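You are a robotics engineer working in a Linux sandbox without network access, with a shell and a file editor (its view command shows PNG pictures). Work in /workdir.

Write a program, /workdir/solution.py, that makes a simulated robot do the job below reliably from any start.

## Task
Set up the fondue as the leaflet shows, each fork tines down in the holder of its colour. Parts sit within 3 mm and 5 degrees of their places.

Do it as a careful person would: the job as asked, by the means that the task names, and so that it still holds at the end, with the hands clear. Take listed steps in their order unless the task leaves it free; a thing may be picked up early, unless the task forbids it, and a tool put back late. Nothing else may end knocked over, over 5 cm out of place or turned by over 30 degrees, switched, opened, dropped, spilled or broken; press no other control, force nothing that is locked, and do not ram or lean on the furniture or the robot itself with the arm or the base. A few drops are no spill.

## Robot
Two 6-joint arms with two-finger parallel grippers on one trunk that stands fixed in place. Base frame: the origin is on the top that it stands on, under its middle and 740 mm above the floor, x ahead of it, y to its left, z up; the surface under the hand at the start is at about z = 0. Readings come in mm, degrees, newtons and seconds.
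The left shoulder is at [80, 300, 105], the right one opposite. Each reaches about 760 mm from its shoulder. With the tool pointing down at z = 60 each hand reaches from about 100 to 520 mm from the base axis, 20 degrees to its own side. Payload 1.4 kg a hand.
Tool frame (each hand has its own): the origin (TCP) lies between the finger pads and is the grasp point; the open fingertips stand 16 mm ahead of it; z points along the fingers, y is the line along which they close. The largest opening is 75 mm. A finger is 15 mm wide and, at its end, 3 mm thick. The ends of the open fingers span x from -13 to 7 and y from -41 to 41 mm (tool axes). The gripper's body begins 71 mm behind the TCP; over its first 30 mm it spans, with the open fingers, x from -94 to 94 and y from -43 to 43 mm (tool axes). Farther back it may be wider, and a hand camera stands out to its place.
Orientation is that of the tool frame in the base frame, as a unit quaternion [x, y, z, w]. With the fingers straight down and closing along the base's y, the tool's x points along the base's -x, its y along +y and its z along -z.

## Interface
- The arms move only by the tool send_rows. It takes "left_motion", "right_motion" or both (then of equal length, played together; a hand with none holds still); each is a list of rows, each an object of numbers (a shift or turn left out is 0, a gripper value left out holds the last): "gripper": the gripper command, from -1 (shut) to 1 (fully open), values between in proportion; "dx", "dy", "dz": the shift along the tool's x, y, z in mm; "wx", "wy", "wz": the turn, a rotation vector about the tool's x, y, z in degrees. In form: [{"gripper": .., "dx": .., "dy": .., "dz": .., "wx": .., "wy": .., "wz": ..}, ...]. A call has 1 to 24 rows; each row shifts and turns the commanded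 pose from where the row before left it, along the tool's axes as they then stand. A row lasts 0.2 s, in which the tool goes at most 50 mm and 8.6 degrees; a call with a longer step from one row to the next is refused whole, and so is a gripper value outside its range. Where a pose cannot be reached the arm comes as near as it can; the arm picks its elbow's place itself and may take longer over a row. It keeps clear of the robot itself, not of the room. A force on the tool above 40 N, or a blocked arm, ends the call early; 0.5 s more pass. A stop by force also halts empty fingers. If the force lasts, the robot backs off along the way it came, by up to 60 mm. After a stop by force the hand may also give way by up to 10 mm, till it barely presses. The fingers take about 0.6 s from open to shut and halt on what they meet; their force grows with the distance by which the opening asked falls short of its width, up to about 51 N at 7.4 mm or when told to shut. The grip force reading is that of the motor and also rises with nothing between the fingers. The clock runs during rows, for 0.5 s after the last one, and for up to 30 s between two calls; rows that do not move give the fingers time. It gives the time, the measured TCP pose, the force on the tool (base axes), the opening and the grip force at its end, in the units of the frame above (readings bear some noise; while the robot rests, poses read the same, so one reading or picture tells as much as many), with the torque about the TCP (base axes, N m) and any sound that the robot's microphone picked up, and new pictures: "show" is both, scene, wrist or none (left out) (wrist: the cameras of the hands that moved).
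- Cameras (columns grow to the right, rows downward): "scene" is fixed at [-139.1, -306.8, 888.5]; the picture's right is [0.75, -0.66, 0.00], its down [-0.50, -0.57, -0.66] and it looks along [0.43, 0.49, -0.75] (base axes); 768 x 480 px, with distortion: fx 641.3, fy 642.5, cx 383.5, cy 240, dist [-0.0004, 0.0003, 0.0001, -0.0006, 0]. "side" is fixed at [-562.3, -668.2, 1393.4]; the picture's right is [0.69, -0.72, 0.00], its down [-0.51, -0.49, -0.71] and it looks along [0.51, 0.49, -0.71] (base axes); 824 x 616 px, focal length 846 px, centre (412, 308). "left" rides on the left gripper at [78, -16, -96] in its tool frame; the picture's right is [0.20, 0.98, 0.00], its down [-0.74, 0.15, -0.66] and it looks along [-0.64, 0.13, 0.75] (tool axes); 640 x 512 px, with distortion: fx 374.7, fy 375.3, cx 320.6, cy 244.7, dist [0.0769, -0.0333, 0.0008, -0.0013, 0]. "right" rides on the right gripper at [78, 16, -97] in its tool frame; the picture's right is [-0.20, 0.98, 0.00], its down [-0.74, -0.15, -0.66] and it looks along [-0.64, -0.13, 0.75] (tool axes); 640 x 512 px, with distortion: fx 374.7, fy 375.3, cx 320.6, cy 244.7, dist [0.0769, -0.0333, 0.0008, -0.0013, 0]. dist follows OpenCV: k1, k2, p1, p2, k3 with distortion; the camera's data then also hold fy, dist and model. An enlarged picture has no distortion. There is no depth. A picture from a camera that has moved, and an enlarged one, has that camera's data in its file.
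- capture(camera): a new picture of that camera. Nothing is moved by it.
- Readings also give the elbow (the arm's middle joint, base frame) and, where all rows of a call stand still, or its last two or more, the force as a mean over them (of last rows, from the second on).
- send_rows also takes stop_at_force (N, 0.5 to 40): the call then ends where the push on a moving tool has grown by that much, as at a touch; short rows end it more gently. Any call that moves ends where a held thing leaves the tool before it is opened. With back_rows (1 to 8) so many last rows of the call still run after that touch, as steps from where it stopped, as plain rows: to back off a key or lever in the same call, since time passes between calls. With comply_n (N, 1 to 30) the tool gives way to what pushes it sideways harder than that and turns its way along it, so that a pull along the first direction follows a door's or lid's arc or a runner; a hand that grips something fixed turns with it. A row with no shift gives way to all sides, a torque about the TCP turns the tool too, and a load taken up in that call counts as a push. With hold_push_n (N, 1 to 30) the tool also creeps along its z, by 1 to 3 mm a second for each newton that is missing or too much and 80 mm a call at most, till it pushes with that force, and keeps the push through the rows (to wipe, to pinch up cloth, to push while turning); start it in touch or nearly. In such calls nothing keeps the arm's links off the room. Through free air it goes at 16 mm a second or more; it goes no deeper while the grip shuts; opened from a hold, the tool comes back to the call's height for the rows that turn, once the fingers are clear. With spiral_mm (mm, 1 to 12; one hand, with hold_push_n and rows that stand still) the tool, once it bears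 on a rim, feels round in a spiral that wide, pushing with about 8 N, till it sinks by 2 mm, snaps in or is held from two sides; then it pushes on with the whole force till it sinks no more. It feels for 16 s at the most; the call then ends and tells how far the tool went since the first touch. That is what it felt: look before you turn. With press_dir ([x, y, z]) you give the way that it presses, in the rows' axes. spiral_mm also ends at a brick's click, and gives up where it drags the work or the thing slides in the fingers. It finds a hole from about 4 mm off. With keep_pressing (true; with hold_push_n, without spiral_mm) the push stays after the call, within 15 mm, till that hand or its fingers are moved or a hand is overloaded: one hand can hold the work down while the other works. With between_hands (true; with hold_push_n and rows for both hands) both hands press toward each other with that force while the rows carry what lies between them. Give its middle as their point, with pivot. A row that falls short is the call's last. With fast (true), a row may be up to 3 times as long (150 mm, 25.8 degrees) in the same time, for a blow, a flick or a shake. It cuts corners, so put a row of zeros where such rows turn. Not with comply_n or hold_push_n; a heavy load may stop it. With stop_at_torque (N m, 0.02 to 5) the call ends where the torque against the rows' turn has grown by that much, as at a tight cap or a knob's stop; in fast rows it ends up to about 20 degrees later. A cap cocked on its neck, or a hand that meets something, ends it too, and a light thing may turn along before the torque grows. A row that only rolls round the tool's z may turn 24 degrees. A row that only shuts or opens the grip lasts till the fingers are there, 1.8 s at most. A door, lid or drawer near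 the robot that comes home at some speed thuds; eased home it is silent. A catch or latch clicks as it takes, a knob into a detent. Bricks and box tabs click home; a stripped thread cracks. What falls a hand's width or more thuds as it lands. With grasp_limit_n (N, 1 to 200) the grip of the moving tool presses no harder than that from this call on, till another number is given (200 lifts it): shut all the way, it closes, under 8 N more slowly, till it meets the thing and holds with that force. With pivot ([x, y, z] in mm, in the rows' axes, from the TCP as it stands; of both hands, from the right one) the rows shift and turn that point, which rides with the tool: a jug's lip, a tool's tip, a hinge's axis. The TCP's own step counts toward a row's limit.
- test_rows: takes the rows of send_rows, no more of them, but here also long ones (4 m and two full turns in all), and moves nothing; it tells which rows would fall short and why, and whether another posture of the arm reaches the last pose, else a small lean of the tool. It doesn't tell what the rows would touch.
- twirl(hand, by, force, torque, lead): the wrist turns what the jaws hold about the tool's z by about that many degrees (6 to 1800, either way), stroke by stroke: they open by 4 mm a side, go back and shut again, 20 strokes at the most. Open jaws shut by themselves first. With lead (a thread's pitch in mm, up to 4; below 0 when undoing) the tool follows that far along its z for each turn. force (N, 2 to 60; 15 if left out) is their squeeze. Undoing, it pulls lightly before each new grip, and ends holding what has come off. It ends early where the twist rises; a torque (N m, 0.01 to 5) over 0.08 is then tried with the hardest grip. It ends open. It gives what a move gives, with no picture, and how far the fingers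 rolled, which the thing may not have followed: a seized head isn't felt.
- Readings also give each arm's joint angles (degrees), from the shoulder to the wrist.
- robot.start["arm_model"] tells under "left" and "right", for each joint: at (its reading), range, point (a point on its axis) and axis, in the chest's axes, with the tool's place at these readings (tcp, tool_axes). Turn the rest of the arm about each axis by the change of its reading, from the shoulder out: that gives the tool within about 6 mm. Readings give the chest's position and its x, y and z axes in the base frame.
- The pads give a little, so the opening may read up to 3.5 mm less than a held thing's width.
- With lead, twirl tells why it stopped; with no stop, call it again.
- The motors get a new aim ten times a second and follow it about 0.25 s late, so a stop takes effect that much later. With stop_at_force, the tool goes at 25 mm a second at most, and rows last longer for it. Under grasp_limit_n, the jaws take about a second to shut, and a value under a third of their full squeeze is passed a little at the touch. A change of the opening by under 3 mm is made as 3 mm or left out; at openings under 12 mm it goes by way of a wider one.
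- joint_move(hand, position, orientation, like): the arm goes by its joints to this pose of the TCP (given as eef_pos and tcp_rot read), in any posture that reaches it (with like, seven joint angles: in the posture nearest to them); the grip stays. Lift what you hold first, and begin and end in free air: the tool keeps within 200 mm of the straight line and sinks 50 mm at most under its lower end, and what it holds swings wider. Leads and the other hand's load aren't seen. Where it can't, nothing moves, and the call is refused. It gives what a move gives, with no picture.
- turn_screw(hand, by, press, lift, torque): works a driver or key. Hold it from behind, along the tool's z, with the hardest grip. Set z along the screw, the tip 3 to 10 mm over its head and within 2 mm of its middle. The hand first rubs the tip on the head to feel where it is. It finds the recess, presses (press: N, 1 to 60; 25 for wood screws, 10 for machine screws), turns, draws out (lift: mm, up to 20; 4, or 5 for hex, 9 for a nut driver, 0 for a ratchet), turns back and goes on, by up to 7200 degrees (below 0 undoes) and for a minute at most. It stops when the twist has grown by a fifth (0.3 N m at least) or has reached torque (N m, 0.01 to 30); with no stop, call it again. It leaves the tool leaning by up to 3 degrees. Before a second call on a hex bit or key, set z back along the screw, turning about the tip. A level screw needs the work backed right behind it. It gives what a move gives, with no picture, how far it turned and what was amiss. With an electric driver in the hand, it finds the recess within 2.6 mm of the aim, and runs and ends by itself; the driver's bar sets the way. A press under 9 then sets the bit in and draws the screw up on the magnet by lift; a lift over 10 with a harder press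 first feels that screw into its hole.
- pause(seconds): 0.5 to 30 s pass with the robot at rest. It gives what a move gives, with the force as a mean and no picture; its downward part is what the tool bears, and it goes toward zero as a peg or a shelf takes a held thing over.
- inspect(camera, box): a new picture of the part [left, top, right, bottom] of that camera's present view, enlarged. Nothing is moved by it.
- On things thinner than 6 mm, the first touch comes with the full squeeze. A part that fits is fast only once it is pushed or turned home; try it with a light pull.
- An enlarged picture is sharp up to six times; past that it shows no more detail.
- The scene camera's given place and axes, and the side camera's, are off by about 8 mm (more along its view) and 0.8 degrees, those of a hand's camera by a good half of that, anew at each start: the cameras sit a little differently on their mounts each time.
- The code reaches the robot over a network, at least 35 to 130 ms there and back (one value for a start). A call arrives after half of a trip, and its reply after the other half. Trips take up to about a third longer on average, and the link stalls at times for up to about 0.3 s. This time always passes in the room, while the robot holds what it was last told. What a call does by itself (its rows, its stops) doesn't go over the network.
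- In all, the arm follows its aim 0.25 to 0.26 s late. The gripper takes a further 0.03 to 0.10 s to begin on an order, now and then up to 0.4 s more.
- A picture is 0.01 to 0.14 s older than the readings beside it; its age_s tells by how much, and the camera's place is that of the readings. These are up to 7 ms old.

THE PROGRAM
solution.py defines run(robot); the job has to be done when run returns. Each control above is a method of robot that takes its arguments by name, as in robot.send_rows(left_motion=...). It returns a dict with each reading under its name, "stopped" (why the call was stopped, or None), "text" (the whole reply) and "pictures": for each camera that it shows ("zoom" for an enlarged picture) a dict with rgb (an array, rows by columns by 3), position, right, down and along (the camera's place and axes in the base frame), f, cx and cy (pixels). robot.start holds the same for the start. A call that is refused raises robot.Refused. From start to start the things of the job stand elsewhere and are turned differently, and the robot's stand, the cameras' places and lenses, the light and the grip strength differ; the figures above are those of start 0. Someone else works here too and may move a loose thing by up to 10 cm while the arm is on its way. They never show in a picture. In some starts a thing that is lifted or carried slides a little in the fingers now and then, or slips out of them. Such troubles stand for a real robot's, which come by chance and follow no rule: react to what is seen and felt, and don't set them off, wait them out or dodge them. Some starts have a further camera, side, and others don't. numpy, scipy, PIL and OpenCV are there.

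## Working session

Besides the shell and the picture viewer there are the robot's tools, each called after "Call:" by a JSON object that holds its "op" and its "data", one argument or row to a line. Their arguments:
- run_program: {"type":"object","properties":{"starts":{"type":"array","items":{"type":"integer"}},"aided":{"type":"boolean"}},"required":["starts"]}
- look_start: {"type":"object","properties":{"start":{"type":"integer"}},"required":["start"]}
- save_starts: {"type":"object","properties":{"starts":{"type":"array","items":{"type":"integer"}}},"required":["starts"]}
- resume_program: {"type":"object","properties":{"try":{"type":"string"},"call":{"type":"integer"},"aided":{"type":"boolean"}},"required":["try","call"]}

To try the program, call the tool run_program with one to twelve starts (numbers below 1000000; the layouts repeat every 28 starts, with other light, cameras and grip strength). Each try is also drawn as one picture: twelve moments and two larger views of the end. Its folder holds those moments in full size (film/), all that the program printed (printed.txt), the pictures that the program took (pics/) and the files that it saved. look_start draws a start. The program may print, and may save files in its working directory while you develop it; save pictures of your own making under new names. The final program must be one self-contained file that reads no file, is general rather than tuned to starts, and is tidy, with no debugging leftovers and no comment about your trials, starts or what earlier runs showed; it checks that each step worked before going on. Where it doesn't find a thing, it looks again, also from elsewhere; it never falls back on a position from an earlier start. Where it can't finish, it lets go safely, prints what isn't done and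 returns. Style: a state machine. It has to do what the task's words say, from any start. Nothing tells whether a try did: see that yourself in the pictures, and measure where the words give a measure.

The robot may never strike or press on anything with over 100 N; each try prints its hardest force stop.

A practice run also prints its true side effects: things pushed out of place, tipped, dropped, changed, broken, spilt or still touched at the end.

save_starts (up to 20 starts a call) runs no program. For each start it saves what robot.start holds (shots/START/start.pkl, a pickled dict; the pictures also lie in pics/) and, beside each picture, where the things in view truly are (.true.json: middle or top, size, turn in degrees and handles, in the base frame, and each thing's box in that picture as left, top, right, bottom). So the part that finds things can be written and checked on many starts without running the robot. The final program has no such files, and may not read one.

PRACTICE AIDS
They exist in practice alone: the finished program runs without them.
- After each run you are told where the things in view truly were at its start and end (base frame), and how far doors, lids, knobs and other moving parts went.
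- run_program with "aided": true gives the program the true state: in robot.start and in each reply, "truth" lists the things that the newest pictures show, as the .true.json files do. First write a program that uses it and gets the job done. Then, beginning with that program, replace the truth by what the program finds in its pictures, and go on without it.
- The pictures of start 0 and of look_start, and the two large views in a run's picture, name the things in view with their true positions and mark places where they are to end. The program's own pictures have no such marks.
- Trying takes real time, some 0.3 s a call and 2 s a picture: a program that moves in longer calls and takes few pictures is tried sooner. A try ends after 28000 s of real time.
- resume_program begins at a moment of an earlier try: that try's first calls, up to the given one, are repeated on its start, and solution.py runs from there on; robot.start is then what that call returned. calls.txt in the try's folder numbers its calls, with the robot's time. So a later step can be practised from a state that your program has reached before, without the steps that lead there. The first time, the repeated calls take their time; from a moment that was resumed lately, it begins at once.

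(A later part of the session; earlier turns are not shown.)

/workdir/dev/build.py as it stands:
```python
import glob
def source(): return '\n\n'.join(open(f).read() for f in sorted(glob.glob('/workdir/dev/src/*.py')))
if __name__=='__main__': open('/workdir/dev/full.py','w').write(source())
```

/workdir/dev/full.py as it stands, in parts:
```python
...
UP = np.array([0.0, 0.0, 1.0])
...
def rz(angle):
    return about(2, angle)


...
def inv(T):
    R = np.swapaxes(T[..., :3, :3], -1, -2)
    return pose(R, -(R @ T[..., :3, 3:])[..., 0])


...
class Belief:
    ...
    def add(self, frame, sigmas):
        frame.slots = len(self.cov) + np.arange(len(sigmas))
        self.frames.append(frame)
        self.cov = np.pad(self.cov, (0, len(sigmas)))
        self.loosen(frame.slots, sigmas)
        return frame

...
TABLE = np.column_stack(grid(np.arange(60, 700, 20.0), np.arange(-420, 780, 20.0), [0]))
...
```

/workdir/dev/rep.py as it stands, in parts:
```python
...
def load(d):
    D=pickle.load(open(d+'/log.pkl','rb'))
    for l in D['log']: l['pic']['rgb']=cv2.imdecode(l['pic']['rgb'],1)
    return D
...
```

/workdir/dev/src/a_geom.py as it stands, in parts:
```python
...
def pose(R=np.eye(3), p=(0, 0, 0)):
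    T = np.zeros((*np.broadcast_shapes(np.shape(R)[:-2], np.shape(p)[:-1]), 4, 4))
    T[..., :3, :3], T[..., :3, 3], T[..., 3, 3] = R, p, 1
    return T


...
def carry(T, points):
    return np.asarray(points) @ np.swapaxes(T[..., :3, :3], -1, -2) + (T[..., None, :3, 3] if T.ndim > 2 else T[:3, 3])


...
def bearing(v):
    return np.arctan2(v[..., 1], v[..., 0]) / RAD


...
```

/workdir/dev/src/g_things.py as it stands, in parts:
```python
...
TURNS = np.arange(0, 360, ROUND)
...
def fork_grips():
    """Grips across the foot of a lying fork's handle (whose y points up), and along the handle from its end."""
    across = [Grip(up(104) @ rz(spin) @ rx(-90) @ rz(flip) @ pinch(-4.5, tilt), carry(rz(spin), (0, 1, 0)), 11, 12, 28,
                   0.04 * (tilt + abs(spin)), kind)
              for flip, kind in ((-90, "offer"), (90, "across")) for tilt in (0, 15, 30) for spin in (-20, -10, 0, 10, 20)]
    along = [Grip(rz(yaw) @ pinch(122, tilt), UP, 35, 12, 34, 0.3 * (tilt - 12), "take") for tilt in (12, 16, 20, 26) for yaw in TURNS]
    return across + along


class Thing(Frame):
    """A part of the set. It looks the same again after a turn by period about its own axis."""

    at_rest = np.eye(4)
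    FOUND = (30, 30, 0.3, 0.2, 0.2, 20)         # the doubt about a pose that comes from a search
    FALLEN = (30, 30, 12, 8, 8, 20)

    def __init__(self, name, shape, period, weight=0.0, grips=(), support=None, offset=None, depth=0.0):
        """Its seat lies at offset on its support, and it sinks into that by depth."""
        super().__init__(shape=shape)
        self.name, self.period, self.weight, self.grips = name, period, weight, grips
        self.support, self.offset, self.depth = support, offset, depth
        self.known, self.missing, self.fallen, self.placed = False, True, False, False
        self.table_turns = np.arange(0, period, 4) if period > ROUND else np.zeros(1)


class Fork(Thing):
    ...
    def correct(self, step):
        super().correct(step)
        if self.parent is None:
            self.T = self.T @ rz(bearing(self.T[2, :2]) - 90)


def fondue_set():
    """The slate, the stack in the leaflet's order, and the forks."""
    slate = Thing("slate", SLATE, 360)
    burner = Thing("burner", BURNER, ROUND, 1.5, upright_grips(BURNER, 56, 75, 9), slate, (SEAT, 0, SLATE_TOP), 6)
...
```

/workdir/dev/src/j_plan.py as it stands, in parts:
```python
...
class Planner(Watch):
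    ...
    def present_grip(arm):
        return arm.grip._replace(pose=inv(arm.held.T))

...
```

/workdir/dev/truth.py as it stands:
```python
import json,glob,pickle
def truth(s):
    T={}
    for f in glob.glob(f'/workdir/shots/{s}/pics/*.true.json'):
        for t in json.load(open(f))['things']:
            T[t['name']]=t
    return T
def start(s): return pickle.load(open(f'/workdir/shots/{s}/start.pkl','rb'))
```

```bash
        if len(self.ground):
            sides = ConvexHull(np.vstack([self.ground, self.ground + 80 * unit(shoulder - self.ground)])).equations
            height = np.minimum(height, 2.5 * ((xy @ sides[:, :2].T + sides[:, 2]).max(-1) - 25))
        return height.clip(0)

    @staticmethod
    def nearest(points, obstacles):
        """Distance of each point from the nearest of the obstacles."""
        room, flat = np.full(points.shape[:-1], 45.0), points.reshape(-1, 3)
        low, high = flat.min(0), flat.max(0)
        for obstacle in obstacles:
            T = obstacle.world
            middle = carry(T, obstacle.shape.middle)
            if norm(middle - middle.clip(low, high)) < obstacle.shape.radius + 45:
                room = np.minimum(room, obstacle.shape.distance(carry(inv(T), flat)).reshape(room.shape))
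        return room

    def clearance(self, arm, q, gap, obstacles, load=None, floor=0):
        """The room round each point of an arm, its hand and its load, at each of these joint angles."""
        poses = [arm.foot.world @ T for T in link_poses(q)]
        points = np.vstack([self.finger_skin + np.outer(np.sign(self.finger_skin[:, 1] + 1e-9), (0, gap / 2, 0)), arm.body_skin])
        pads = 0.07 * (norm(points[:, [0, 2]]) - 25).clip(0)
        if load:
            points, pads = np.vstack([points, carry(load.T, load.shape.surface)]), np.r_[pads, np.zeros(len(load.shape.surface))]
        points = carry(poses[6], points)
        above = points[..., 2] - self.clutter(arm, points).clip(floor)
        own = np.minimum(*(LINKS[i].distance(carry(inv(poses[i]), points)) for i in (0, 1)))
        links = np.concatenate([carry(poses[i], self.link_skins[i]) for i in (1, 2, 3, 4)], 1)
        return np.c_[np.minimum(np.minimum(above, own), self.nearest(points, obstacles)) - pads, self.nearest(links, obstacles) - 10]

    def room_to_move(self, arm, q):
        return self.clearance(arm, q, arm.gap, self.obstacles(arm), arm.held, 15).min(1)

    @staticmethod
    def raised(arm, q, level):
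        """Joint angles that bring the tool up to a level, unturned if the arm can do that."""
        T = link_poses(q)[6]
        rise = max(level - T[2, 3], 0)
        straight = joint_angles(up(rise) @ T)
        return straight if arm.leeway(straight) > 2 else q - (0, rise / norm(T[:2, 3]) / RAD, 0, 0, 0, 0)

    def route(self, arm, goal):
        """Joint angles to pass through on a clear way to the goal."""
        start = arm.aimed()
        ends = self.room_to_move(arm, np.array([start, goal]))
        hands = link_poses([start, goal])[6][:, :3, 3]

        def clear(a, b):
            path = np.linspace(a, b, int(np.abs(b - a) @ (9, 9, 8, 5, 4, 3) / 20) + 3)
            away = norm(link_poses(path)[6][:, None, :3, 3] - hands)
            wanted = np.minimum((ends - 1.5 + 0.12 * away).min(1), 22)
            return arm.leeway(b) > 0 and all((self.room_to_move(arm, path[i::3]) > wanted[i::3]).all() for i in range(3))

        def ways():
            yield []
            for rise in (0, 20, 45, 80, 130, 200):
                highs = [self.raised(arm, q, hands[:, 2].max() + rise) for q in (start, goal)]
                yield from ([(highs[0] + highs[1]) / 2], highs[1:], highs[:1], highs)
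            for spread in np.linspace(0.3, 1.5, 120):
                yield [q + spread * self.random.normal((0, -20, 0, 0, 0, 0), (15, 12, 15, 15, 15, 25)) for q in (start, goal)]

        for way in ways():
            if all(clear(a, b) for a, b in chain([start, *way, goal])):
                return [*way, goal]
        raise Setback(f"no clear way for the {arm.name} arm")

    def go(self, arm, goal):
        arm.swing(self.route(arm, goal), 0.5 if arm.held else 0.9)

    def park(self, arm):
        goal = np.array([10 * arm.side, -25, 85, 75, 0, 0])
        if np.abs(arm.aimed() - goal).max() > 5:
            self.go(arm, goal)

    def vantage(self, arm, spots, weights, distance, liking=lambda eyes: 1, slant=45):
        """Joint angles from which the hand's camera sees most of these spots, and how much that is worth."""
        count, random = 6000, self.random
        aims = spots[random.choice(len(spots), count, p=weights / weights.sum())]
        cameras = (pose(p=aims) @ rz(random.uniform(0, 360, count)) @ ry(180 - random.uniform(0, slant, count))
                   @ up(-distance * random.uniform(0.8, 1.25, count)) @ rz(random.uniform(0, 360, count))
                   @ rx(-random.uniform(8, 24, count)))
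        q = arm.angles(cameras @ inv(arm.camera.T))
        reachable = arm.leeway(q) > 4
        cameras, q = cameras[reachable], q[reachable]
        eyes, local = cameras[:, :3, 3], carry(inv(cameras), spots)
        across, down = (local[..., i] / local[..., 2].clip(1) for i in (0, 1))
        seen = (np.abs(across) < 0.72) & (down > -0.54) & (down < np.minimum(1.2 * np.abs(across) - 0.22, 0.25))
        worths = seen * (norm(local) < 1.6 * distance) * unit(eyes[:, None] - spots)[..., 2].clip(0) ** (90 / slant - 1) * weights
        factor = liking(eyes) * (1 - 0.001 * np.abs(q - arm.tool.q) @ (1, 1, 1, 0.5, 0.5, 0.3))
        order, best, screens = np.argsort(-worths.sum(1) * factor), (None, 0.0), self.obstacles(arm)
        for batch in np.array_split(order, len(order) // 50 + 1):
            if not len(batch) or worths[batch[0]].sum() * factor[batch[0]] <= 1.1 * best[1]:
                break
            for i in batch[self.room_to_move(arm, q[batch]) > 22]:
                worth = worths[i] @ in_sight(spots, eyes[i], screens) * factor[i]
                best = (q[i], worth) if worth > best[1] else best
        return best
E
python - <<'E'
p='/workdir/dev/src/'
def sub(f,a,b,n=1):
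    s=open(p+f).read(); assert a in s,(f,a); open(p+f,'w').write(s.replace(a,b))
s=open(p+'d_see.py').read(); a=s.index('        eye = self.world[:3, 3]\n        for thing in [*self.blockers'); b=s.index('    def shows')
s=s[:a]+'''        seen[seen] = in_sight(points[seen], self.world[:3, 3], [*self.blockers, *things])
        return seen

'''+s[b:]
s=s.replace('class View(Frame)','''def in_sight(points, eye, things):
    """Which points none of these things hides from eye."""
    seen = np.ones(len(points), bool)
    for thing in things:
        T = thing.world
        rays, middle = points[seen] - eye, carry(T, thing.shape.middle) - eye
        share = np.clip(rays @ middle / (rays * rays).sum(1), 0, 1)
        passing = norm(rays * share[:, None] - middle) < thing.shape.radius + 5
        if passing.any():
            passing[passing] = thing.shape.hides(carry(inv(T), rays[passing] + eye), carry(inv(T), eye), thing.grow)
            seen[seen] = ~passing
    return seen


class View(Frame)''')
s=s.replace('''        return values.reshape(*pixels.shape[:-1], 3)
''','''        return values.reshape(*pixels.shape[:-1], 3)

    def colours(self, points, things=()):
        """The colours of those of the points that can be seen."""
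        points = points[self.sees(points, things)]
        return self.sample(self.project(points)[0][None])[0] if len(points) else np.zeros((0, 3))
''')
open(p+'d_see.py','w').write(s)
sub('e_find.py','''    spots = TABLE[TABLE[:, 0] < 560]
    spots = spots[view.sees(spots, things)]
    values = view.sample(view.project(spots)[0][None])[0] if len(spots) > 10 else view.levels[3].reshape(-1, 3)
''','''    values = view.colours(TABLE[TABLE[:, 0] < 560], things)
    if len(values) < 10:
        values = view.levels[3].reshape(-1, 3)
''')
sub('e_find.py','''    shares = [1.0]
    for colour, points in thing.shape.marks:
        points = carry(thing.world, points)
        points = points[view.sees(points, others)]
        if len(points) >= 3:
            shares.append(has_colour(view.sample(view.project(points)[0][None])[0], table, colour).mean())
    return min(shares)
''','''    groups = [has_colour(view.colours(carry(thing.world, points), others), table, colour) for colour, points in thing.shape.marks]
    return min([group.mean() for group in groups if len(group) >= 3], default=1)
''')
sub('b_shapes.py','SLATE_TOP, SOCKET_TOP, HOLDER_TOP = 12.0, 24.0, 67.0','SLATE_TOP, SOCKET_TOP, HOLDER_FLOOR, HOLDER_TOP = 12.0, 24.0, 14.0, 67.0')
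E
cat > src/i_watch.py <<'E'
# ---------------------------------------------------------------- keeping the belief up to date with the hands' cameras

class Watch(Room):
    SEEN, FOUND = 0.68, 0.78          # the share of its edges that a thing has to show, where expected and anywhere

    def __init__(self, robot):
        super().__init__(robot)
        self.bare = np.zeros(len(TABLE), bool)
        self.holder_votes = np.zeros((len(HOLDERS), len(COLOURS)))

    def view(self, arm, blockers):
        picture = arm.rest(2, show="wrist")["pictures"][arm.name]
        return View(picture, arm.camera, [part for each in blockers for part in each.parts()])

    def sight_fingers(self, arm):
        """Finds how the hand's camera sits against its fingers."""
        for gap in (FULL_GAP, 40, 10):
            arm.rest(3, gap)
            view = self.view(arm, [])
            tips = Frame(parent=arm.tool, shape=fingers(arm.gap))
            fit = Fit(view, tips, [], self.belief.doubt(tips, view), starts=60)
            if fit.share < self.FOUND:
                return False
            self.belief.learn(fit)
        return True

    def look(self, arm):
        """Takes in a new picture from a hand's camera, and gives the things that it shows."""
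        view, things = self.view(arm, self.arms), self.standing()
        table = table_colour(view, things)
        things.sort(key=lambda thing: -len(Trace(view, thing, self.standing()).points))
        seen = [thing for thing in things if self.follow(arm, view, table, thing)]
        seen += [thing for thing in self.things if thing.missing and self.find(view, table, thing)]
        if self.slate in seen:
            self.read_holders(view, table)
        self.note_bare_table(view, table)
        return seen

    def follow(self, arm, view, table, thing):
        """Fits a thing where it is expected, or notes that it is missing there."""
        others, prior = self.standing([thing]), self.belief.doubt(thing, view)
        fit = Fit(view, thing, others, prior)
        loose, vague = thing.parent is None, np.trace(prior[:3, :3]) > 8 ** 2
        if fit.count >= 20 + 15 * vague and fit.share > self.SEEN:
            if not (loose and vague) or colour_match(view, table, fit.placed, others) >= 0.5:
                self.belief.learn(fit)
                thing.missing = False
                return True
        if loose and not thing.missing and fit.count >= 30 and view.shows(thing, others) > 0.7:
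            thing.missing = True
            arm.distrust()
        return False

    def find(self, view, table, thing):
        """Searches a whole view for a thing."""
        others = [other for other in self.standing([thing]) if other.parent is not thing and not other.missing]
        fits = []
        for doubt in (thing.FOUND, thing.FALLEN)[:1 + thing.fallen]:
            def fitted(T):
                probe = Frame(T, shape=thing.shape)
                return Fit(view, probe, others, self.belief.doubt(probe, view) + np.diag(np.square(doubt)), (4, 4, 6, 4, 4, 6))

            for T in likely_poses(view, table, thing, others):
                fits.append(fitted(T))
                if fits[-1].share > 0.5 and ROUND < thing.period < 180:
                    fits += [fitted(T @ rz(spin)) for spin in range(ROUND, thing.period, ROUND)]
            fits = [fit for fit in fits if fit.share > self.FOUND and fit.count >= 35 and view.shows(fit.placed, others) > 0.75
                    and colour_match(view, table, fit.placed, others) >= 0.5]
            if fits:
                fit = max(fits, key=lambda each: each.gain)
                thing.T, thing.known, thing.missing, fit.thing = fit.thing.T, True, False, thing
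                self.belief.loosen(thing.slots, doubt, 0)
                self.belief.learn(fit)
                return True
        return False

    def read_holders(self, view, table):
        for votes, (x, y) in zip(self.holder_votes, HOLDERS):
            values = view.colours(carry(self.slate.world, circle(8, HOLDER_TOP + 0.5) + (x, y, 0)), self.standing())
            votes += [has_colour(values, table, colour).sum() for colour in COLOURS]
        order = max(itertools.permutations(range(len(HOLDERS))), key=lambda each: self.holder_votes[each, range(len(COLOURS))].sum())
        if (self.holder_votes[order, range(len(COLOURS))] > 0.6 * self.holder_votes.sum(1)[list(order)] + 4).sum() >= len(COLOURS) - 1:
            for fork, holder in zip(self.forks, order):
                fork.offset = (*HOLDERS[holder], HOLDER_FLOOR)

    def note_bare_table(self, view, table):
        shown = np.all([view.sees(TABLE + step, self.standing()) for step in circle(16, 0, 4)], 0)
        shown &= unit(view.world[:3, 3] - TABLE)[:, 2] > 0.65
        if shown.any():
            values = view.sample(view.project(TABLE[shown, None] + np.column_stack(grid(*[np.arange(-10, 11, 2.5)] * 2, [0])))[0], 1)
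            even = np.ptp(values.mean(2), axis=1) < 0.09 * table.mean()
            self.bare[shown] = even & (has_colour(values, table, "plain") & ~has_colour(values, table, "dark")).all(1)

    def look_for(self, things, most=14):
        """Looks from one place after another till these things are found; tells whether they are."""
        spots = TABLE[(TABLE[:, 0] % 40 == 20) & (TABLE[:, 1] % 40 == 20)]
        weights, eyes_tried = np.exp(-(norm((spots - (400, 180, 0)) / (290, 480, 1)) ** 4)), []
        for _ in range(most):
            lost = [thing for thing in things if thing.missing]
            if not lost:
                break
            near = [np.exp(-(norm(spots - carry(thing.world, thing.shape.middle)) / 130) ** 2) for thing in lost if thing.known]
            wanted = weights * (0.1 + 0.9 * (len(near) < len(lost)) + 10 * sum(near))

            def liking(eyes):
                return np.prod([1 - 0.7 * np.exp(-(norm(eyes - eye) / 120) ** 2) for eye in eyes_tried], 0)

            (q, _), arm = max(((self.vantage(arm, spots, wanted, 380, liking), arm) for arm in self.arms), key=lambda each: each[0][1])
            if q is None:
                break
            self.park(self.other(arm))
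            self.go(arm, q)
            if not arm.held and arm.gap > 15:
                arm.rest(3, 10)
            self.look(arm)
            eyes_tried.append(arm.camera.world[:3, 3])
            weights[self.in_view(arm, spots)] *= 0.2
        return not any(thing.missing for thing in things)

    @staticmethod
    def in_view(arm, spots):
        return framed(carry(inv(arm.camera.world), spots), 600)
E
python - <<'E'
p='/workdir/dev/src/'
def sub(f,a,b,n=1):
    s=open(p+f).read(); assert a in s,(f,a); open(p+f,'w').write(s.replace(a,b))
sub('i_watch.py','self.in_view(arm, spots)','framed(arm.camera.world, spots, 600)')
sub('i_watch.py','''
    @staticmethod
    def in_view(arm, spots):
        return framed(carry(inv(arm.camera.world), spots), 600)
''','')
sub('h_room.py','''        eyes, local = cameras[:, :3, 3], carry(inv(cameras), spots)
        across, down = (local[..., i] / local[..., 2].clip(1) for i in (0, 1))
        seen = (np.abs(across) < 0.72) & (down > -0.54) & (down < np.minimum(1.2 * np.abs(across) - 0.22, 0.25))
        worths = seen * (norm(local) < 1.6 * distance) * unit(eyes[:, None] - spots)[..., 2].clip(0) ** (90 / slant - 1) * weights
''','''        eyes = cameras[:, :3, 3]
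        worths = framed(cameras, spots, 1.6 * distance) * unit(eyes[:, None] - spots)[..., 2].clip(0) ** (90 / slant - 1) * weights
''')
sub('h_room.py','class Room:','''def framed(cameras, spots, distance):
    """Which spots lie within distance and well inside the pictures of these hand cameras, clear of shut fingers."""
    local = carry(inv(cameras), spots)
    across, down = (local[..., i] / local[..., 2].clip(1) for i in (0, 1))
    return (np.abs(across) < 0.72) & (down > -0.54) & (down < np.minimum(1.2 * np.abs(across) - 0.22, 0.25)) & (norm(local) < distance)


class Room:''')
E
cat > src/j_plan.py <<'E'
# ---------------------------------------------------------------- choosing arms, grips, and places to pass things on

HOVER = 22          # how far clear of a thing the fingers stop for a first look, and a part over its seat
DETOUR = 12         # what a hand-over costs against other ways


def withdrawn(grip, distance):
    """The tool's pose in the thing's frame, so far back from a grip."""
    return at(*grip.out * distance) @ grip.pose


def ends(grips):
    """The tool's poses in the thing's frame at these grips, and where the way to them begins."""
    return np.array([[withdrawn(grip, share * (grip.depth + HOVER)) for grip in grips] for share in (0, 1)])


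class Planner(Watch):
    def seat(self, thing):
        return pose(self.slate.world[:3, :3], carry(thing.support.world, thing.offset))

    @staticmethod
    def strain(arm, poses):
        """How near an arm comes to its limits in going through the poses along the first axis."""
        leeway = arm.leeway(arm.angles(poses)).min(0)
        return np.where(leeway > 3, 40 / leeway.clip(3), np.inf)

    def awkwardness(self, arm, poses, gap, obstacles, load=None):
        """The strain of these poses and how little room they leave; infinite where they can't be had."""
        costs = self.strain(arm, poses).ravel()
        for stage in poses.reshape(len(poses), -1, 4, 4):
            left = np.flatnonzero(np.isfinite(costs))
            for batch in np.array_split(left, len(left) // 300 + 1) if len(left) else ():
                room = self.clearance(arm, arm.angles(stage[batch]), gap, obstacles, load)
                costs[batch] += np.where(room.min(1) > 0.3, 0.25 * np.exp(-room.clip(0) / 6).sum(1), np.inf)
        return costs.reshape(poses.shape[1:-2])

    def fixed(self, without):
        return [*self.standing([without]), self.mast]

    def pick_costs(self, arm, thing, T, grips):
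        obstacles = [*self.fixed(thing), Frame(T, shape=thing.shape)]
        return self.awkwardness(arm, T @ ends(grips), max(grip.opening for grip in grips), obstacles) + [grip.cost for grip in grips]

    def put_costs(self, arm, thing, goals, grips, depth):
        """The cost of bringing a thing down to each goal (rows) with each grip (columns), and of leaving it there."""
        held, left = goals[:, None] @ ends(grips)[:, None]
        gap = min(grips[0].width + 12, FULL_GAP)
        return self.awkwardness(arm, np.array([held, left, up(depth + HOVER) @ held]), gap, self.fixed(thing))

    def seat_costs(self, arm, thing, grips):
        return self.put_costs(arm, thing, self.seat(thing) @ rz(np.arange(0, 360, thing.period)), grips, thing.depth)

    def best_taking(self, arm, thing):
        """The cost and the grip with which an arm would best take a fork from the other, to seat it."""
        grips = [grip for grip in thing.grips if grip.kind == "take"][::len(TURNS)]
        if not grips:
            return np.inf, None
        costs = self.seat_costs(arm, thing, grips).min(0) + [grip.cost for grip in grips]
        return DETOUR + costs.min(), grips[costs.argmin()]

    def finish_costs(self, arm, thing):
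        """For each of a thing's grips, the cost of seating it once this arm holds it so."""
        passed_on = np.where([grip.kind == "offer" for grip in thing.grips], self.best_taking(self.other(arm), thing)[0], np.inf)
        return np.minimum(self.seat_costs(arm, thing, thing.grips).min(0), passed_on)

    def best_pick(self, thing):
        """The arm and the grip to pick a thing up with: to seat it, or else to bring it within the other arm's reach."""
        picks = np.array([self.pick_costs(arm, thing, thing.world, thing.grips) for arm in self.arms])
        if not np.isfinite(picks).any():
            raise Setback(f"no hand can get at the {thing.name}")
        finishes = np.array([self.finish_costs(arm, thing) if np.isfinite(costs).any() else costs for arm, costs in zip(self.arms, picks)])
        costs = picks + finishes.clip(None, 1000)
        arm, grip = np.unravel_index(costs.argmin(), costs.shape)
        return self.arms[arm], thing.grips[grip]

    @staticmethod
    def present_grip(arm):
        return arm.grip._replace(pose=inv(arm.held.T))

    def best_seating(self, arm):
        """The turn with which an arm best seats what it holds, or None if it can't."""
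        costs = self.seat_costs(arm, arm.held, [self.present_grip(arm)])[:, 0]
        return rz(costs.argmin() * arm.held.period) if np.isfinite(costs).any() else None

    def free_spots(self, thing):
        """Poses in which a thing would lie on bare table, and how much room each leaves round it."""
        lying = rz(TURNS) @ getattr(thing, "on_table", np.eye(4))
        if thing in self.forks:
            lying = lying @ rz(bearing(inv(thing.T)[:2, 2] * -1) - 90)
        bare = self.bare | (self.nearest(TABLE + (0, 0, 5), [Frame(thing.origin, shape=thing.shape)]) < 1)
        bare &= self.nearest(TABLE + (0, 0, 5), self.fixed(thing)) > 10
        poses = (pose(p=TABLE[bare])[:, None] @ lying).reshape(-1, 4, 4)
        outlines = carry(poses, thing.shape.surface[::5]) * (1, 1, 0)
        return poses, KDTree(TABLE[~bare]).query(outlines)[0].min(1)

    def best_spot(self, arm, passing_on=True):
        """Where an arm should set down what it holds, for one of the arms to seat it from there."""
        thing, grip = arm.held, self.present_grip(arm)
        poses, room = self.free_spots(thing)
        costs = self.strain(arm, poses @ ends([grip])) + np.where(room > 22, 250 / room.clip(22, 70), np.inf)
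        chosen = self.random.permutation(np.flatnonzero(np.isfinite(costs)))[:300]
        poses, costs, takers = poses[chosen], costs[chosen], []
        for taker in self.arms if passing_on else ():
            finishes = self.finish_costs(taker, thing)
            if np.isfinite(finishes).any():
                takers.append((taker, [each for each, cost in zip(thing.grips, finishes) if cost < np.inf], finishes[finishes < np.inf]))
        hopes = costs + np.min([(self.strain(taker, poses[:, None] @ ends(grips)[:, None]) + finishes).min(1)
                                for taker, grips, finishes in takers] or [0 * costs], 0)
        options = []
        for i in np.argsort(hopes)[:np.isfinite(hopes).sum()]:
            ground = self.ground
            self.claim(Frame(poses[i], shape=thing.shape))
            cost = costs[i] + self.put_costs(arm, thing, poses[i:i + 1], [grip], 0)[0, 0]
            if np.isfinite(cost) and takers:
                cost += min((self.pick_costs(taker, thing, poses[i], grips) + finishes).min() for taker, grips, finishes in takers)
            self.ground = ground
            options += [(cost, i)] * bool(np.isfinite(cost))
            if len(options) == 10:
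                break
        if not options:
            raise Setback(f"no free spot for the {thing.name}")
        return poses[min(options)[1]]

    def best_meeting(self, giver, grip):
        """Joint angles at which one arm offers its fork, and the turn about it with which the other takes this grip."""
        taker, fork, count = self.other(giver), giver.held, 4000
        places = self.random.uniform((200, -120, 140), (460, 160, 340), (count, 3))
        forks = pose(Rotation.from_quat(self.random.normal(size=(count, 4))).as_matrix(), places) @ up(-grip.pose[2, 3])
        gives = forks @ ends([self.present_grip(giver)])
        costs = self.strain(giver, gives) + 0.01 * places[:, 2]
        forks, gives, costs = forks[costs < np.inf], gives[:, costs < np.inf], costs[costs < np.inf]
        takes = forks[:, None] @ rz(TURNS) @ ends([grip])[:, None]
        hopes, options = costs[:, None] + self.strain(taker, takes), []
        for i in np.argsort(hopes.min(1))[:np.isfinite(hopes.min(1)).sum()]:
            q = giver.angles(gives[0, i])
            if self.clearance(giver, q[None], giver.gap, self.fixed(fork), fork, 15).min() > 30:
                totals = costs[i] + self.awkwardness(taker, takes[:, i], grip.opening, [*self.fixed(fork), *giver.parts(q)])
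                k = totals.argmin()
                if totals[k] < np.inf:
                    leaving = self.awkwardness(giver, gives[:, i:i + 1], giver.grip.opening, taker.parts(taker.angles(takes[0, i, k]), 12))
                    options += [(totals[k] + leaving[0], i, k)] * bool(leaving[0] < np.inf)
            if len(options) == 25:
                break
        if not options:
            raise Setback(f"the hands can't meet with the {fork.name}")
        _, i, k = min(options)
        return giver.angles(gives[0, i]), grip._replace(pose=rz(TURNS[k]) @ grip.pose)
E
cat > src/k_job.py <<'E'
# ---------------------------------------------------------------- taking hold of things and putting them down

class Hands(Planner):
    TOUCH = 18                                          # N; more than the joints' friction shows
    CLOSING = np.array([1.5, 1.5, 1.5, 2, 2, 2])        # how far a thing moves as fingers shut or open on it
    SLIDING = np.array([1.2, 0.1, 1.2, 0.3, 2, 0.7])    # how far it may creep in them, in the tool's axes

    def doubt_grip(self, arm, sigmas):
        reach = lever(arm.held.T[:3, 3] - (0, 0, 10))
        self.belief.loosen(arm.held.slots, reach @ np.diag(sigmas ** 2.0) @ reach.T)

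    @staticmethod
    def gripping(arm):
        return max(arm.grip.width - 7, 0.8) < arm.gap < arm.grip.width + 4

    def lose(self, arm):
        """Notes that what an arm held has fallen."""
        thing, arm.held = arm.held, None
        self.belief.hand_over(thing, None)
        arm.tool.bear(0, np.zeros(3), self.belief)
        thing.T = at(*carry(thing.world, thing.shape.middle)[:2], 0) @ thing.at_rest
        thing.missing = thing.fallen = True

    def check_held(self, arm, witness=None):
        """Looks how a thing sits in the hand, and gives all the things seen."""
        thing = arm.held
        for sigmas in (self.SLIDING, 4 * self.CLOSING):
            if not self.gripping(arm):
                break
            self.doubt_grip(arm, sigmas)
            seen = self.look(arm)
            if thing in seen:
                return seen + (self.look(witness) if witness else [])
        raise Setback(f"the {thing.name} is not in the hand as it should be")

    def grasp(self, arm, thing, grip):
        """Brings the open fingers round a thing and shuts them; gives False if it turns out to lie elsewhere."""
        def aim(distance):
            return thing.world @ withdrawn(grip, distance)

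        arm.rest(3, grip.opening)
        planned = aim(0)
        self.go(arm, arm.angles(aim(grip.depth + HOVER)))
        for distance, within in ((grip.depth + 5, 1.2), (3, 1.0), (0, 0.7)):
            if thing not in self.look(arm) and distance:
                thing.missing = thing.parent is None
                raise Setback(f"the {thing.name} is not where it was")
            if norm(carry(inv(planned) @ aim(0), [(0, 0, 0), (30, 0, 0), (0, 0, 30)]) - [(0, 0, 0), (30, 0, 0), (0, 0, 30)]).max() > 15:
                return False
            arm.settle(aim(distance), np.array([0, 0, 12]), within, stop_at_force=self.TOUCH)
        arm.rest(4, 0)
        arm.grip = grip
        if not self.gripping(arm):
            arm.rest(3, grip.opening)
            self.belief.loosen(thing.slots, 3 * self.CLOSING)
            raise Setback(f"the fingers missed the {thing.name}")
        arm.held = thing
        self.belief.hand_over(thing, arm.tool)
        self.doubt_grip(arm, self.CLOSING)
        arm.tool.bear(thing.weight, carry(thing.T, thing.shape.middle), self.belief)
        return True

    def withdraw(self, arm, thing, grip, gap):
        """Opens the fingers to a gap and draws them off a thing."""
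        arm.rest(4, gap)
        arm.held = None
        arm.tool.bear(0, np.zeros(3), self.belief)
        arm.slide(at(*thing.world[:3, :3] @ grip.out * (grip.depth + HOVER)) @ arm.tool.world)

    def witness(self, arm):
        """Brings the other hand's camera to where it sees the held thing over its seat from the side."""
        other, thing = self.other(arm), arm.held
        foot = thing.world[:3, 3]
        across = unit(np.cross(arm.camera.world[:3, 3] - foot, UP))
        spots = foot + np.outer(np.linspace(-HOVER + 5, 90, 12), UP)
        q, worth = self.vantage(other, spots, np.ones(len(spots)), 330, lambda eyes: np.abs(unit(eyes - foot) @ across), 80)
        if q is None:
            raise Setback(f"the {thing.name} can't be seen from the side")
        if other.gap > 15:
            other.rest(3, 10)
        self.go(other, q)
        return other

    def put(self, arm, goal, depth, parent):
        """Lowers what an arm holds into the pose that goal() gives, and leaves it there."""
        thing = arm.held

        def aim(height):
            return up(height) @ goal() @ inv(thing.T)

        def miss(height):
            return change(thing.world, up(height) @ goal())

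        self.go(arm, arm.angles(aim(depth + HOVER)))
        planned = goal()
        seen = self.check_held(arm)
        if parent and parent.missing or norm(change(planned, goal())[:3]) > 15:
            raise Setback("the slate is not where it was")
        witness = self.witness(arm) if parent and thing in self.forks else None
        if witness:
            self.look(witness)
        for _ in range(5):
            arm.settle(aim(depth + 4), thing.T[:3, 3], 0.5)
            seen = self.check_held(arm, witness)
            if norm(miss(depth + 4)[:2]) < (0.7 if parent else 3) and norm(miss(depth + 4)[3:]) < 2:
                break
        for height in np.linspace(depth - 2, 1, 2 + int(depth / 20)) if depth else (1,):
            arm.settle(aim(height), thing.T[:3, 3], 0.7, 3, pace=3, stop_at_force=self.TOUCH)
        self.check_held(arm, witness)
        if miss(0)[2] < -3 - 0.1 * depth:
            raise Setback(f"the {thing.name} does not go down")
        grip = self.present_grip(arm)
        self.belief.hand_over(thing, parent)
        self.belief.loosen(thing.slots, self.CLOSING)
        self.withdraw(arm, thing, grip, min(grip.width + 12, FULL_GAP))

    def sits(self, thing):
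        """Whether a thing is believed to sit in its seat."""
        error = change(self.seat(thing), thing.world)
        lean = angle_between(thing.world[:3, 2], self.slate.world[:3, 2])
        if thing in self.forks:
            return norm(error[:2]) < 8 and abs(error[2]) < 8 and lean < 9
        spin = abs(wrap(error[5], thing.period)) if thing.period > 45 else 0
        return norm(error[:2]) < 2.7 and abs(error[2]) < 2.5 and lean < 3 and spin < 4

    def inspect(self, arm, thing):
        """Looks at a thing that was just put down, from elsewhere too if need be; tells whether it was seen."""
        for attempt in range(4):
            if attempt:
                spots, last = carry(thing.world, thing.shape.surface[::4]) + 2 * UP, arm.camera.world[:3, 3]
                q, _ = self.vantage(arm, spots, np.ones(len(spots)), 250, lambda eyes: 1 - np.exp(-(norm(eyes - last) / 120) ** 2), 60)
                if q is None:
                    break
                self.belief.loosen(thing.slots, attempt * self.CLOSING)
                self.go(arm, q)
            if thing in self.look(arm):
                return True
        return False


# ---------------------------------------------------------------- the job, as a state machine

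class Job(Hands):
    """Each state is a method that gives the next one."""

    MOST_SETBACKS = 8           # with any one thing

    def __init__(self, robot):
        super().__init__(robot)
        self.troubles = Setback, Stopped, robot.Refused
        self.setbacks = collections.Counter()
        self.thing = self.arm = self.spin = None
        self.awake = False

    def run(self):
        state = self.wake
        while state:
            try:
                state = state()
            except self.troubles as trouble:
                print(f"Setback in {state.__name__}: {trouble}")
                self.setbacks[self.thing] += 1
                state = None if state == self.give_up else self.recover if self.setbacks[self.thing] < self.MOST_SETBACKS else self.give_up

    def wake(self):
        for arm in self.arms:
            arm.swing([arm.aimed() - (0, 30, 0, 0, 0, 0)], 0.8)
        for arm in self.arms:
            self.park(arm)
            for turn_aside in (-25, 25, 0):
                if self.sight_fingers(arm):
                    break
                self.go(arm, arm.aimed() + (0, 0, 0, 0, turn_aside, 0))
        self.awake = True
        return self.survey

    def survey(self):
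        self.look_for(self.things)
        for thing in self.standing():
            self.claim(thing)
        return self.choose

    def choose(self):
        waiting = [thing for thing in (*self.stack, *self.forks) if not thing.placed]
        if not waiting:
            return self.finish
        self.thing = thing = waiting[0]
        self.arm = arm = next((arm for arm in self.arms if arm.held), None)
        if not self.look_for([self.slate, thing]):
            raise Setback(f"the {thing.name if thing.missing else 'slate'} can't be found")
        self.claim(self.slate)
        if thing.offset is None:
            self.slate.missing = True
            raise Setback("the holders' colours are not clear")
        if arm is None:
            return self.pick
        self.spin = self.best_seating(arm)
        if self.spin is not None:
            return self.place
        if arm.grip.kind == "offer" and self.best_taking(self.other(arm), thing)[0] < np.inf:
            return self.hand_over
        return self.set_down

    def pick(self):
        thing = self.thing
        self.claim(thing)
        arm, grip = self.best_pick(thing)
        self.park(self.other(arm))
        thing.origin = thing.world
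        if self.grasp(arm, thing, grip):
            arm.slide(up(HOVER + 15 + thing.depth * (thing.origin[2, 3] > 30)) @ arm.tool.world)
            self.check_held(arm)
        return self.choose

    def hand_over(self):
        giver, taker, fork = self.arm, self.other(self.arm), self.thing
        q, grip = self.best_meeting(giver, self.best_taking(taker, fork)[1])
        self.park(taker)
        self.go(giver, q)
        self.check_held(giver)
        if self.grasp(taker, fork, grip):
            self.withdraw(giver, fork, giver.grip, giver.grip.opening)
            self.check_held(taker, giver)
            self.park(giver)
        return self.choose

    def set_down(self):
        arm, thing = self.arm, self.thing
        spot = self.best_spot(arm)
        self.claim(Frame(spot, shape=thing.shape))
        self.park(self.other(arm))
        self.put(arm, lambda: spot, 0, None)
        if thing in self.look(arm) and thing in self.stack:
            self.belief.level(thing, None, 0)
        return self.choose

    def place(self):
        arm, thing = self.arm, self.thing
        self.park(self.other(arm))
        self.put(arm, lambda: self.seat(thing) @ self.spin, thing.depth, self.slate)
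        if not self.inspect(arm, thing):
            self.belief.hand_over(thing, None)
            thing.missing = thing.fallen = True
            raise Setback(f"the {thing.name} is not to be seen in its place")
        if not self.sits(thing):
            raise Setback(f"the {thing.name} does not sit right")
        if thing in self.stack:
            self.belief.level(thing, self.slate, self.seat(thing)[2, 3])
        thing.placed = True
        return self.choose

    def recover(self):
        if not self.awake:
            return self.wake
        for arm in self.arms:
            arm.rest(2)
            if arm.held and arm.gap < max(arm.grip.width - 10, 0.8):
                self.lose(arm)
            if self.room_to_move(arm, arm.aimed()[None])[0] < 10:
                rise = arm.held.depth + HOVER if arm.held else 40
                arm.swing([self.raised(arm, arm.aimed(), arm.tool.T[2, 3] + rise * share) for share in (0.3, 0.6, 1)], 0.3)
        return self.choose

    def finish(self):
        for arm in self.arms:
            self.park(arm)
        print("The fondue is set up.")

    def give_up(self):
        print("Not done:", ", ".join(thing.name for thing in (*self.stack, *self.forks) if not thing.placed))
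        for arm in self.arms:
            if arm.held:
                spot = self.best_spot(arm, False)
                self.put(arm, lambda: spot, 0, None)
            self.park(arm)


def run(robot):
    Job(robot).run()
E
sed -i 's/from scipy.spatial import ConvexHull/from scipy.spatial import ConvexHull, KDTree/' src/a_geom.py
python build.py; python -c "import full"; python - <<'E'
import sys; sys.path.insert(0,'/workdir/dev')
from full import *
np.set_printoptions(precision=2,suppress=True)
g=fork_grips(); print(g[2].kind,g[2].pose,g[2].out,g[7].pose, g[30].pose)
print([len(s.surface) for s in (SLATE,BURNER,FLAME_RING,STAND,POT,GUARD,LID,fork_shape('red'))])
E
```

```text
offer [[ -0.    1.    0.    0. ]
 [ -0.    0.   -1.   11.5]
 [ -1.   -0.    0.  105. ]
 [  0.    0.    0.    1. ]] [0. 1. 0.] [[ -0.     1.     0.    -0.  ]
 [ -0.26   0.    -0.97  12.77]
 [ -0.97  -0.     0.26 100.82]
 [  0.     0.     0.     1.  ]] [[ -0.98   0.     0.21  -2.35]
 [  0.     1.     0.     0.  ]
 [ -0.21   0.    -0.98 139.11]
 [  0.     0.     0.     1.  ]]
[178, 118, 75, 85, 169, 104, 76, 31]
```

```bash
cd /workdir/dev; python - <<'E'
p='/workdir/dev/src/'
def sub(f,a,b,n=1):
    s=open(p+f).read(); assert a in s,(f,a); open(p+f,'w').write(s.replace(a,b))
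sub('g_things.py','((-90, "offer"), (90, "across"))','((90, "offer"), (-90, "across"))')
sub('g_things.py','carry(rz(spin), (0, 1, 0)), 11','np.array([0, 1, 0]), 11')
sub('g_things.py','    at_rest = np.eye(4)\n','    at_rest = on_table = np.eye(4)\n')
sub('g_things.py','''        if self.parent is None:
            self.T = self.T @ rz(bearing(self.T[2, :2]) - 90)
''','''        if self.parent is None:
            self.face(UP)

    def face(self, direction):
        """Turns the frame about the fork's axis till its y is nearest to a direction in the parent's axes."""
        self.T = self.T @ rz(bearing(direction @ self.T[:3, :3]) - 90)
''')
sub('g_things.py','''        self.table_turns = np.arange(0, period''','''        self.origin = None          # where it was last picked up
        self.table_turns = np.arange(0, period''')
sub('j_plan.py','''        lying = rz(TURNS) @ getattr(thing, "on_table", np.eye(4))
        if thing in self.forks:
            lying = lying @ rz(bearing(inv(thing.T)[:2, 2] * -1) - 90)
''','')
sub('j_plan.py','(pose(p=TABLE[bare])[:, None] @ lying)','(pose(p=TABLE[bare])[:, None] @ rz(TURNS) @ thing.on_table)')
sub('j_plan.py','''        thing, grip = arm.held, self.present_grip(arm)
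''','''        thing = arm.held
        if thing in self.forks:
            thing.face(-UP)
        grip = self.present_grip(arm)
''')
E
python build.py; python - <<'E'
import sys; sys.path.insert(0,'/workdir/dev')
from truth import *
import glob,json
for s in (0,1,5):
    seen=set()
    for f in glob.glob(f'/workdir/shots/{s}/pics/*.true.json'):
        for t in json.load(open(f))['things']:
            k=(t['name'],tuple(t['centre']))
            if 'fondue' in t['name'] or t['name'] in('pot stand','flame ring','splash guard') or k in seen: continue
            seen.add(k); print(s,t['name'],t['centre'],t['size'],t['yaw'])
E
```

```text
0 new cone [288.0, -286.0, 17.0] [34.0, 34.0, 33.0] -90.0
0 crank nut [236.0, -406.0, 125.0] [27.0, 27.0, 20.0] -90.0
0 bridge bar [236.0, -406.0, 93.0] [134.0, 18.0, 18.0] -90.0
0 leaflet [448.0, -497.0, 133.0] [420.0, 193.0, 265.0] -110.0
0 coffee mill [236.0, -406.0, 63.0] [134.0, 130.0, 125.0] -90.0
1 crank nut [236.0, -206.0, 125.0] [27.0, 27.0, 20.0] -90.0
1 bridge bar [236.0, -206.0, 93.0] [134.0, 18.0, 18.0] -90.0
1 leaflet [444.0, -296.0, 133.0] [420.0, 193.0, 265.0] -109.0
1 mill crank [196.0, -206.0, 121.0] [97.0, 25.0, 40.0] -180.0
1 coffee mill [236.0, -206.0, 63.0] [134.0, 130.0, 125.0] -90.0
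5 fork rest [376.0, -75.0, 6.0] [120.0, 135.0, 12.0] -99.0
5 new cone [238.0, -336.0, 17.0] [34.0, 34.0, 33.0] -90.0
5 leaflet [612.0, 176.0, 133.0] [420.0, 193.0, 265.0] -94.0
5 crank nut [186.0, -456.0, 125.0] [27.0, 27.0, 20.0] -90.0
5 bridge bar [186.0, -456.0, 93.0] [134.0, 18.0, 18.0] -90.0
```

```bash
cd /workdir/dev; python - <<'E'
import glob,json,collections
L=collections.defaultdict(set)
for s in range(40):
    for f in glob.glob(f'/workdir/shots/{s}/pics/*.true.json'):
        for t in json.load(open(f))['things']:
            if t['name'] in('leaflet','coffee mill','crank nut','fork rest') or 'tray' in t['name']: L[s%28].add((t['name'][:6],*map(int,t['centre'][:2]),int(t['yaw'])) if t['name'] in('leaflet','fork rest') or 'tray' in t['name'] else ('mill',*map(int,t['centre'][:2])))
for s in range(28): print(s,sorted(L[s]))
E
```

```text
0 [('leafle', 448, -497, -110), ('mill', 236, -406)]
1 [('leafle', 444, -296, -109), ('mill', 236, -206)]
2 [('leafle', 446, -496, -109), ('mill', 236, -406)]
3 [('leafle', 445, -496, -109), ('leafle', 694, 232, -109), ('mill', 236, -406)]
4 [('leafle', 448, -496, -110), ('leafle', 694, 232, -109), ('mill', 236, -406)]
5 [('fork r', 376, -75, -99), ('leafle', 612, 176, -94), ('mill', 186, -456)]
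6 [('leafle', 444, -496, -109), ('mill', 236, -406)]
7 [('fork r', 378, -29, -78), ('leafle', 394, -496, -109), ('leafle', 644, 232, -109), ('mill', 186, -406)]
8 [('fork r', 355, -3, -101), ('leafle', 394, -496, -109), ('leafle', 644, 232, -109), ('mill', 186, -406)]
9 [('leafle', 448, -496, -110), ('leafle', 449, -497, -110), ('leafle', 694, 232, -109), ('mill', 236, -406)]
10 [('leafle', 494, -246, -109), ('mill', 286, -156)]
11 [('fork r', 291, -16, -59), ('leafle', 394, -496, -109), ('leafle', 644, 232, -109), ('mill', 186, -406)]
12 [('leafle', 444, -496, -109), ('mill', 236, -406)]
13 [('fork r', 323, -36, -93), ('leafle', 394, -496, -109), ('leafle', 644, 232, -109)]
14 [('fork r', 370, 4, -87), ('leafle', 394, -496, -109), ('leafle', 644, 232, -109), ('mill', 186, -406)]
15 [('leafle', 444, -496, -109), ('mill', 236, -406)]
16 [('leafle', 448, -496, -110), ('mill', 236, -406)]
17 [('leafle', 444, -496, -109), ('mill', 236, -406)]
18 [('leafle', 444, -496, -109), ('mill', 236, -406)]
19 [('fork r', 386, -4, -101), ('leafle', 394, -496, -109), ('leafle', 646, 235, -109), ('mill', 186, -406)]
20 [('fork r', 384, -30, -82), ('leafle', 394, -496, -109), ('leafle', 644, 232, -109), ('mill', 186, -406)]
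21 [('leafle', 448, -497, -110), ('mill', 236, -406)]
22 [('fork r', 388, -14, -85), ('leafle', 644, 232, -109), ('mill', 186, -406)]
23 [('fork r', 382, -1, -86), ('leafle', 394, -496, -109), ('leafle', 644, 232, -109), ('mill', 186, -406)]
24 [('leafle', 449, -497, -110), ('mill', 236, -406)]
25 [('leafle', 448, -496, -110), ('mill', 236, -406)]
26 [('leafle', 448, -496, -110), ('mill', 236, -406)]
27 [('leafle', 447, -497, -110), ('mill', 236, -406)]
```

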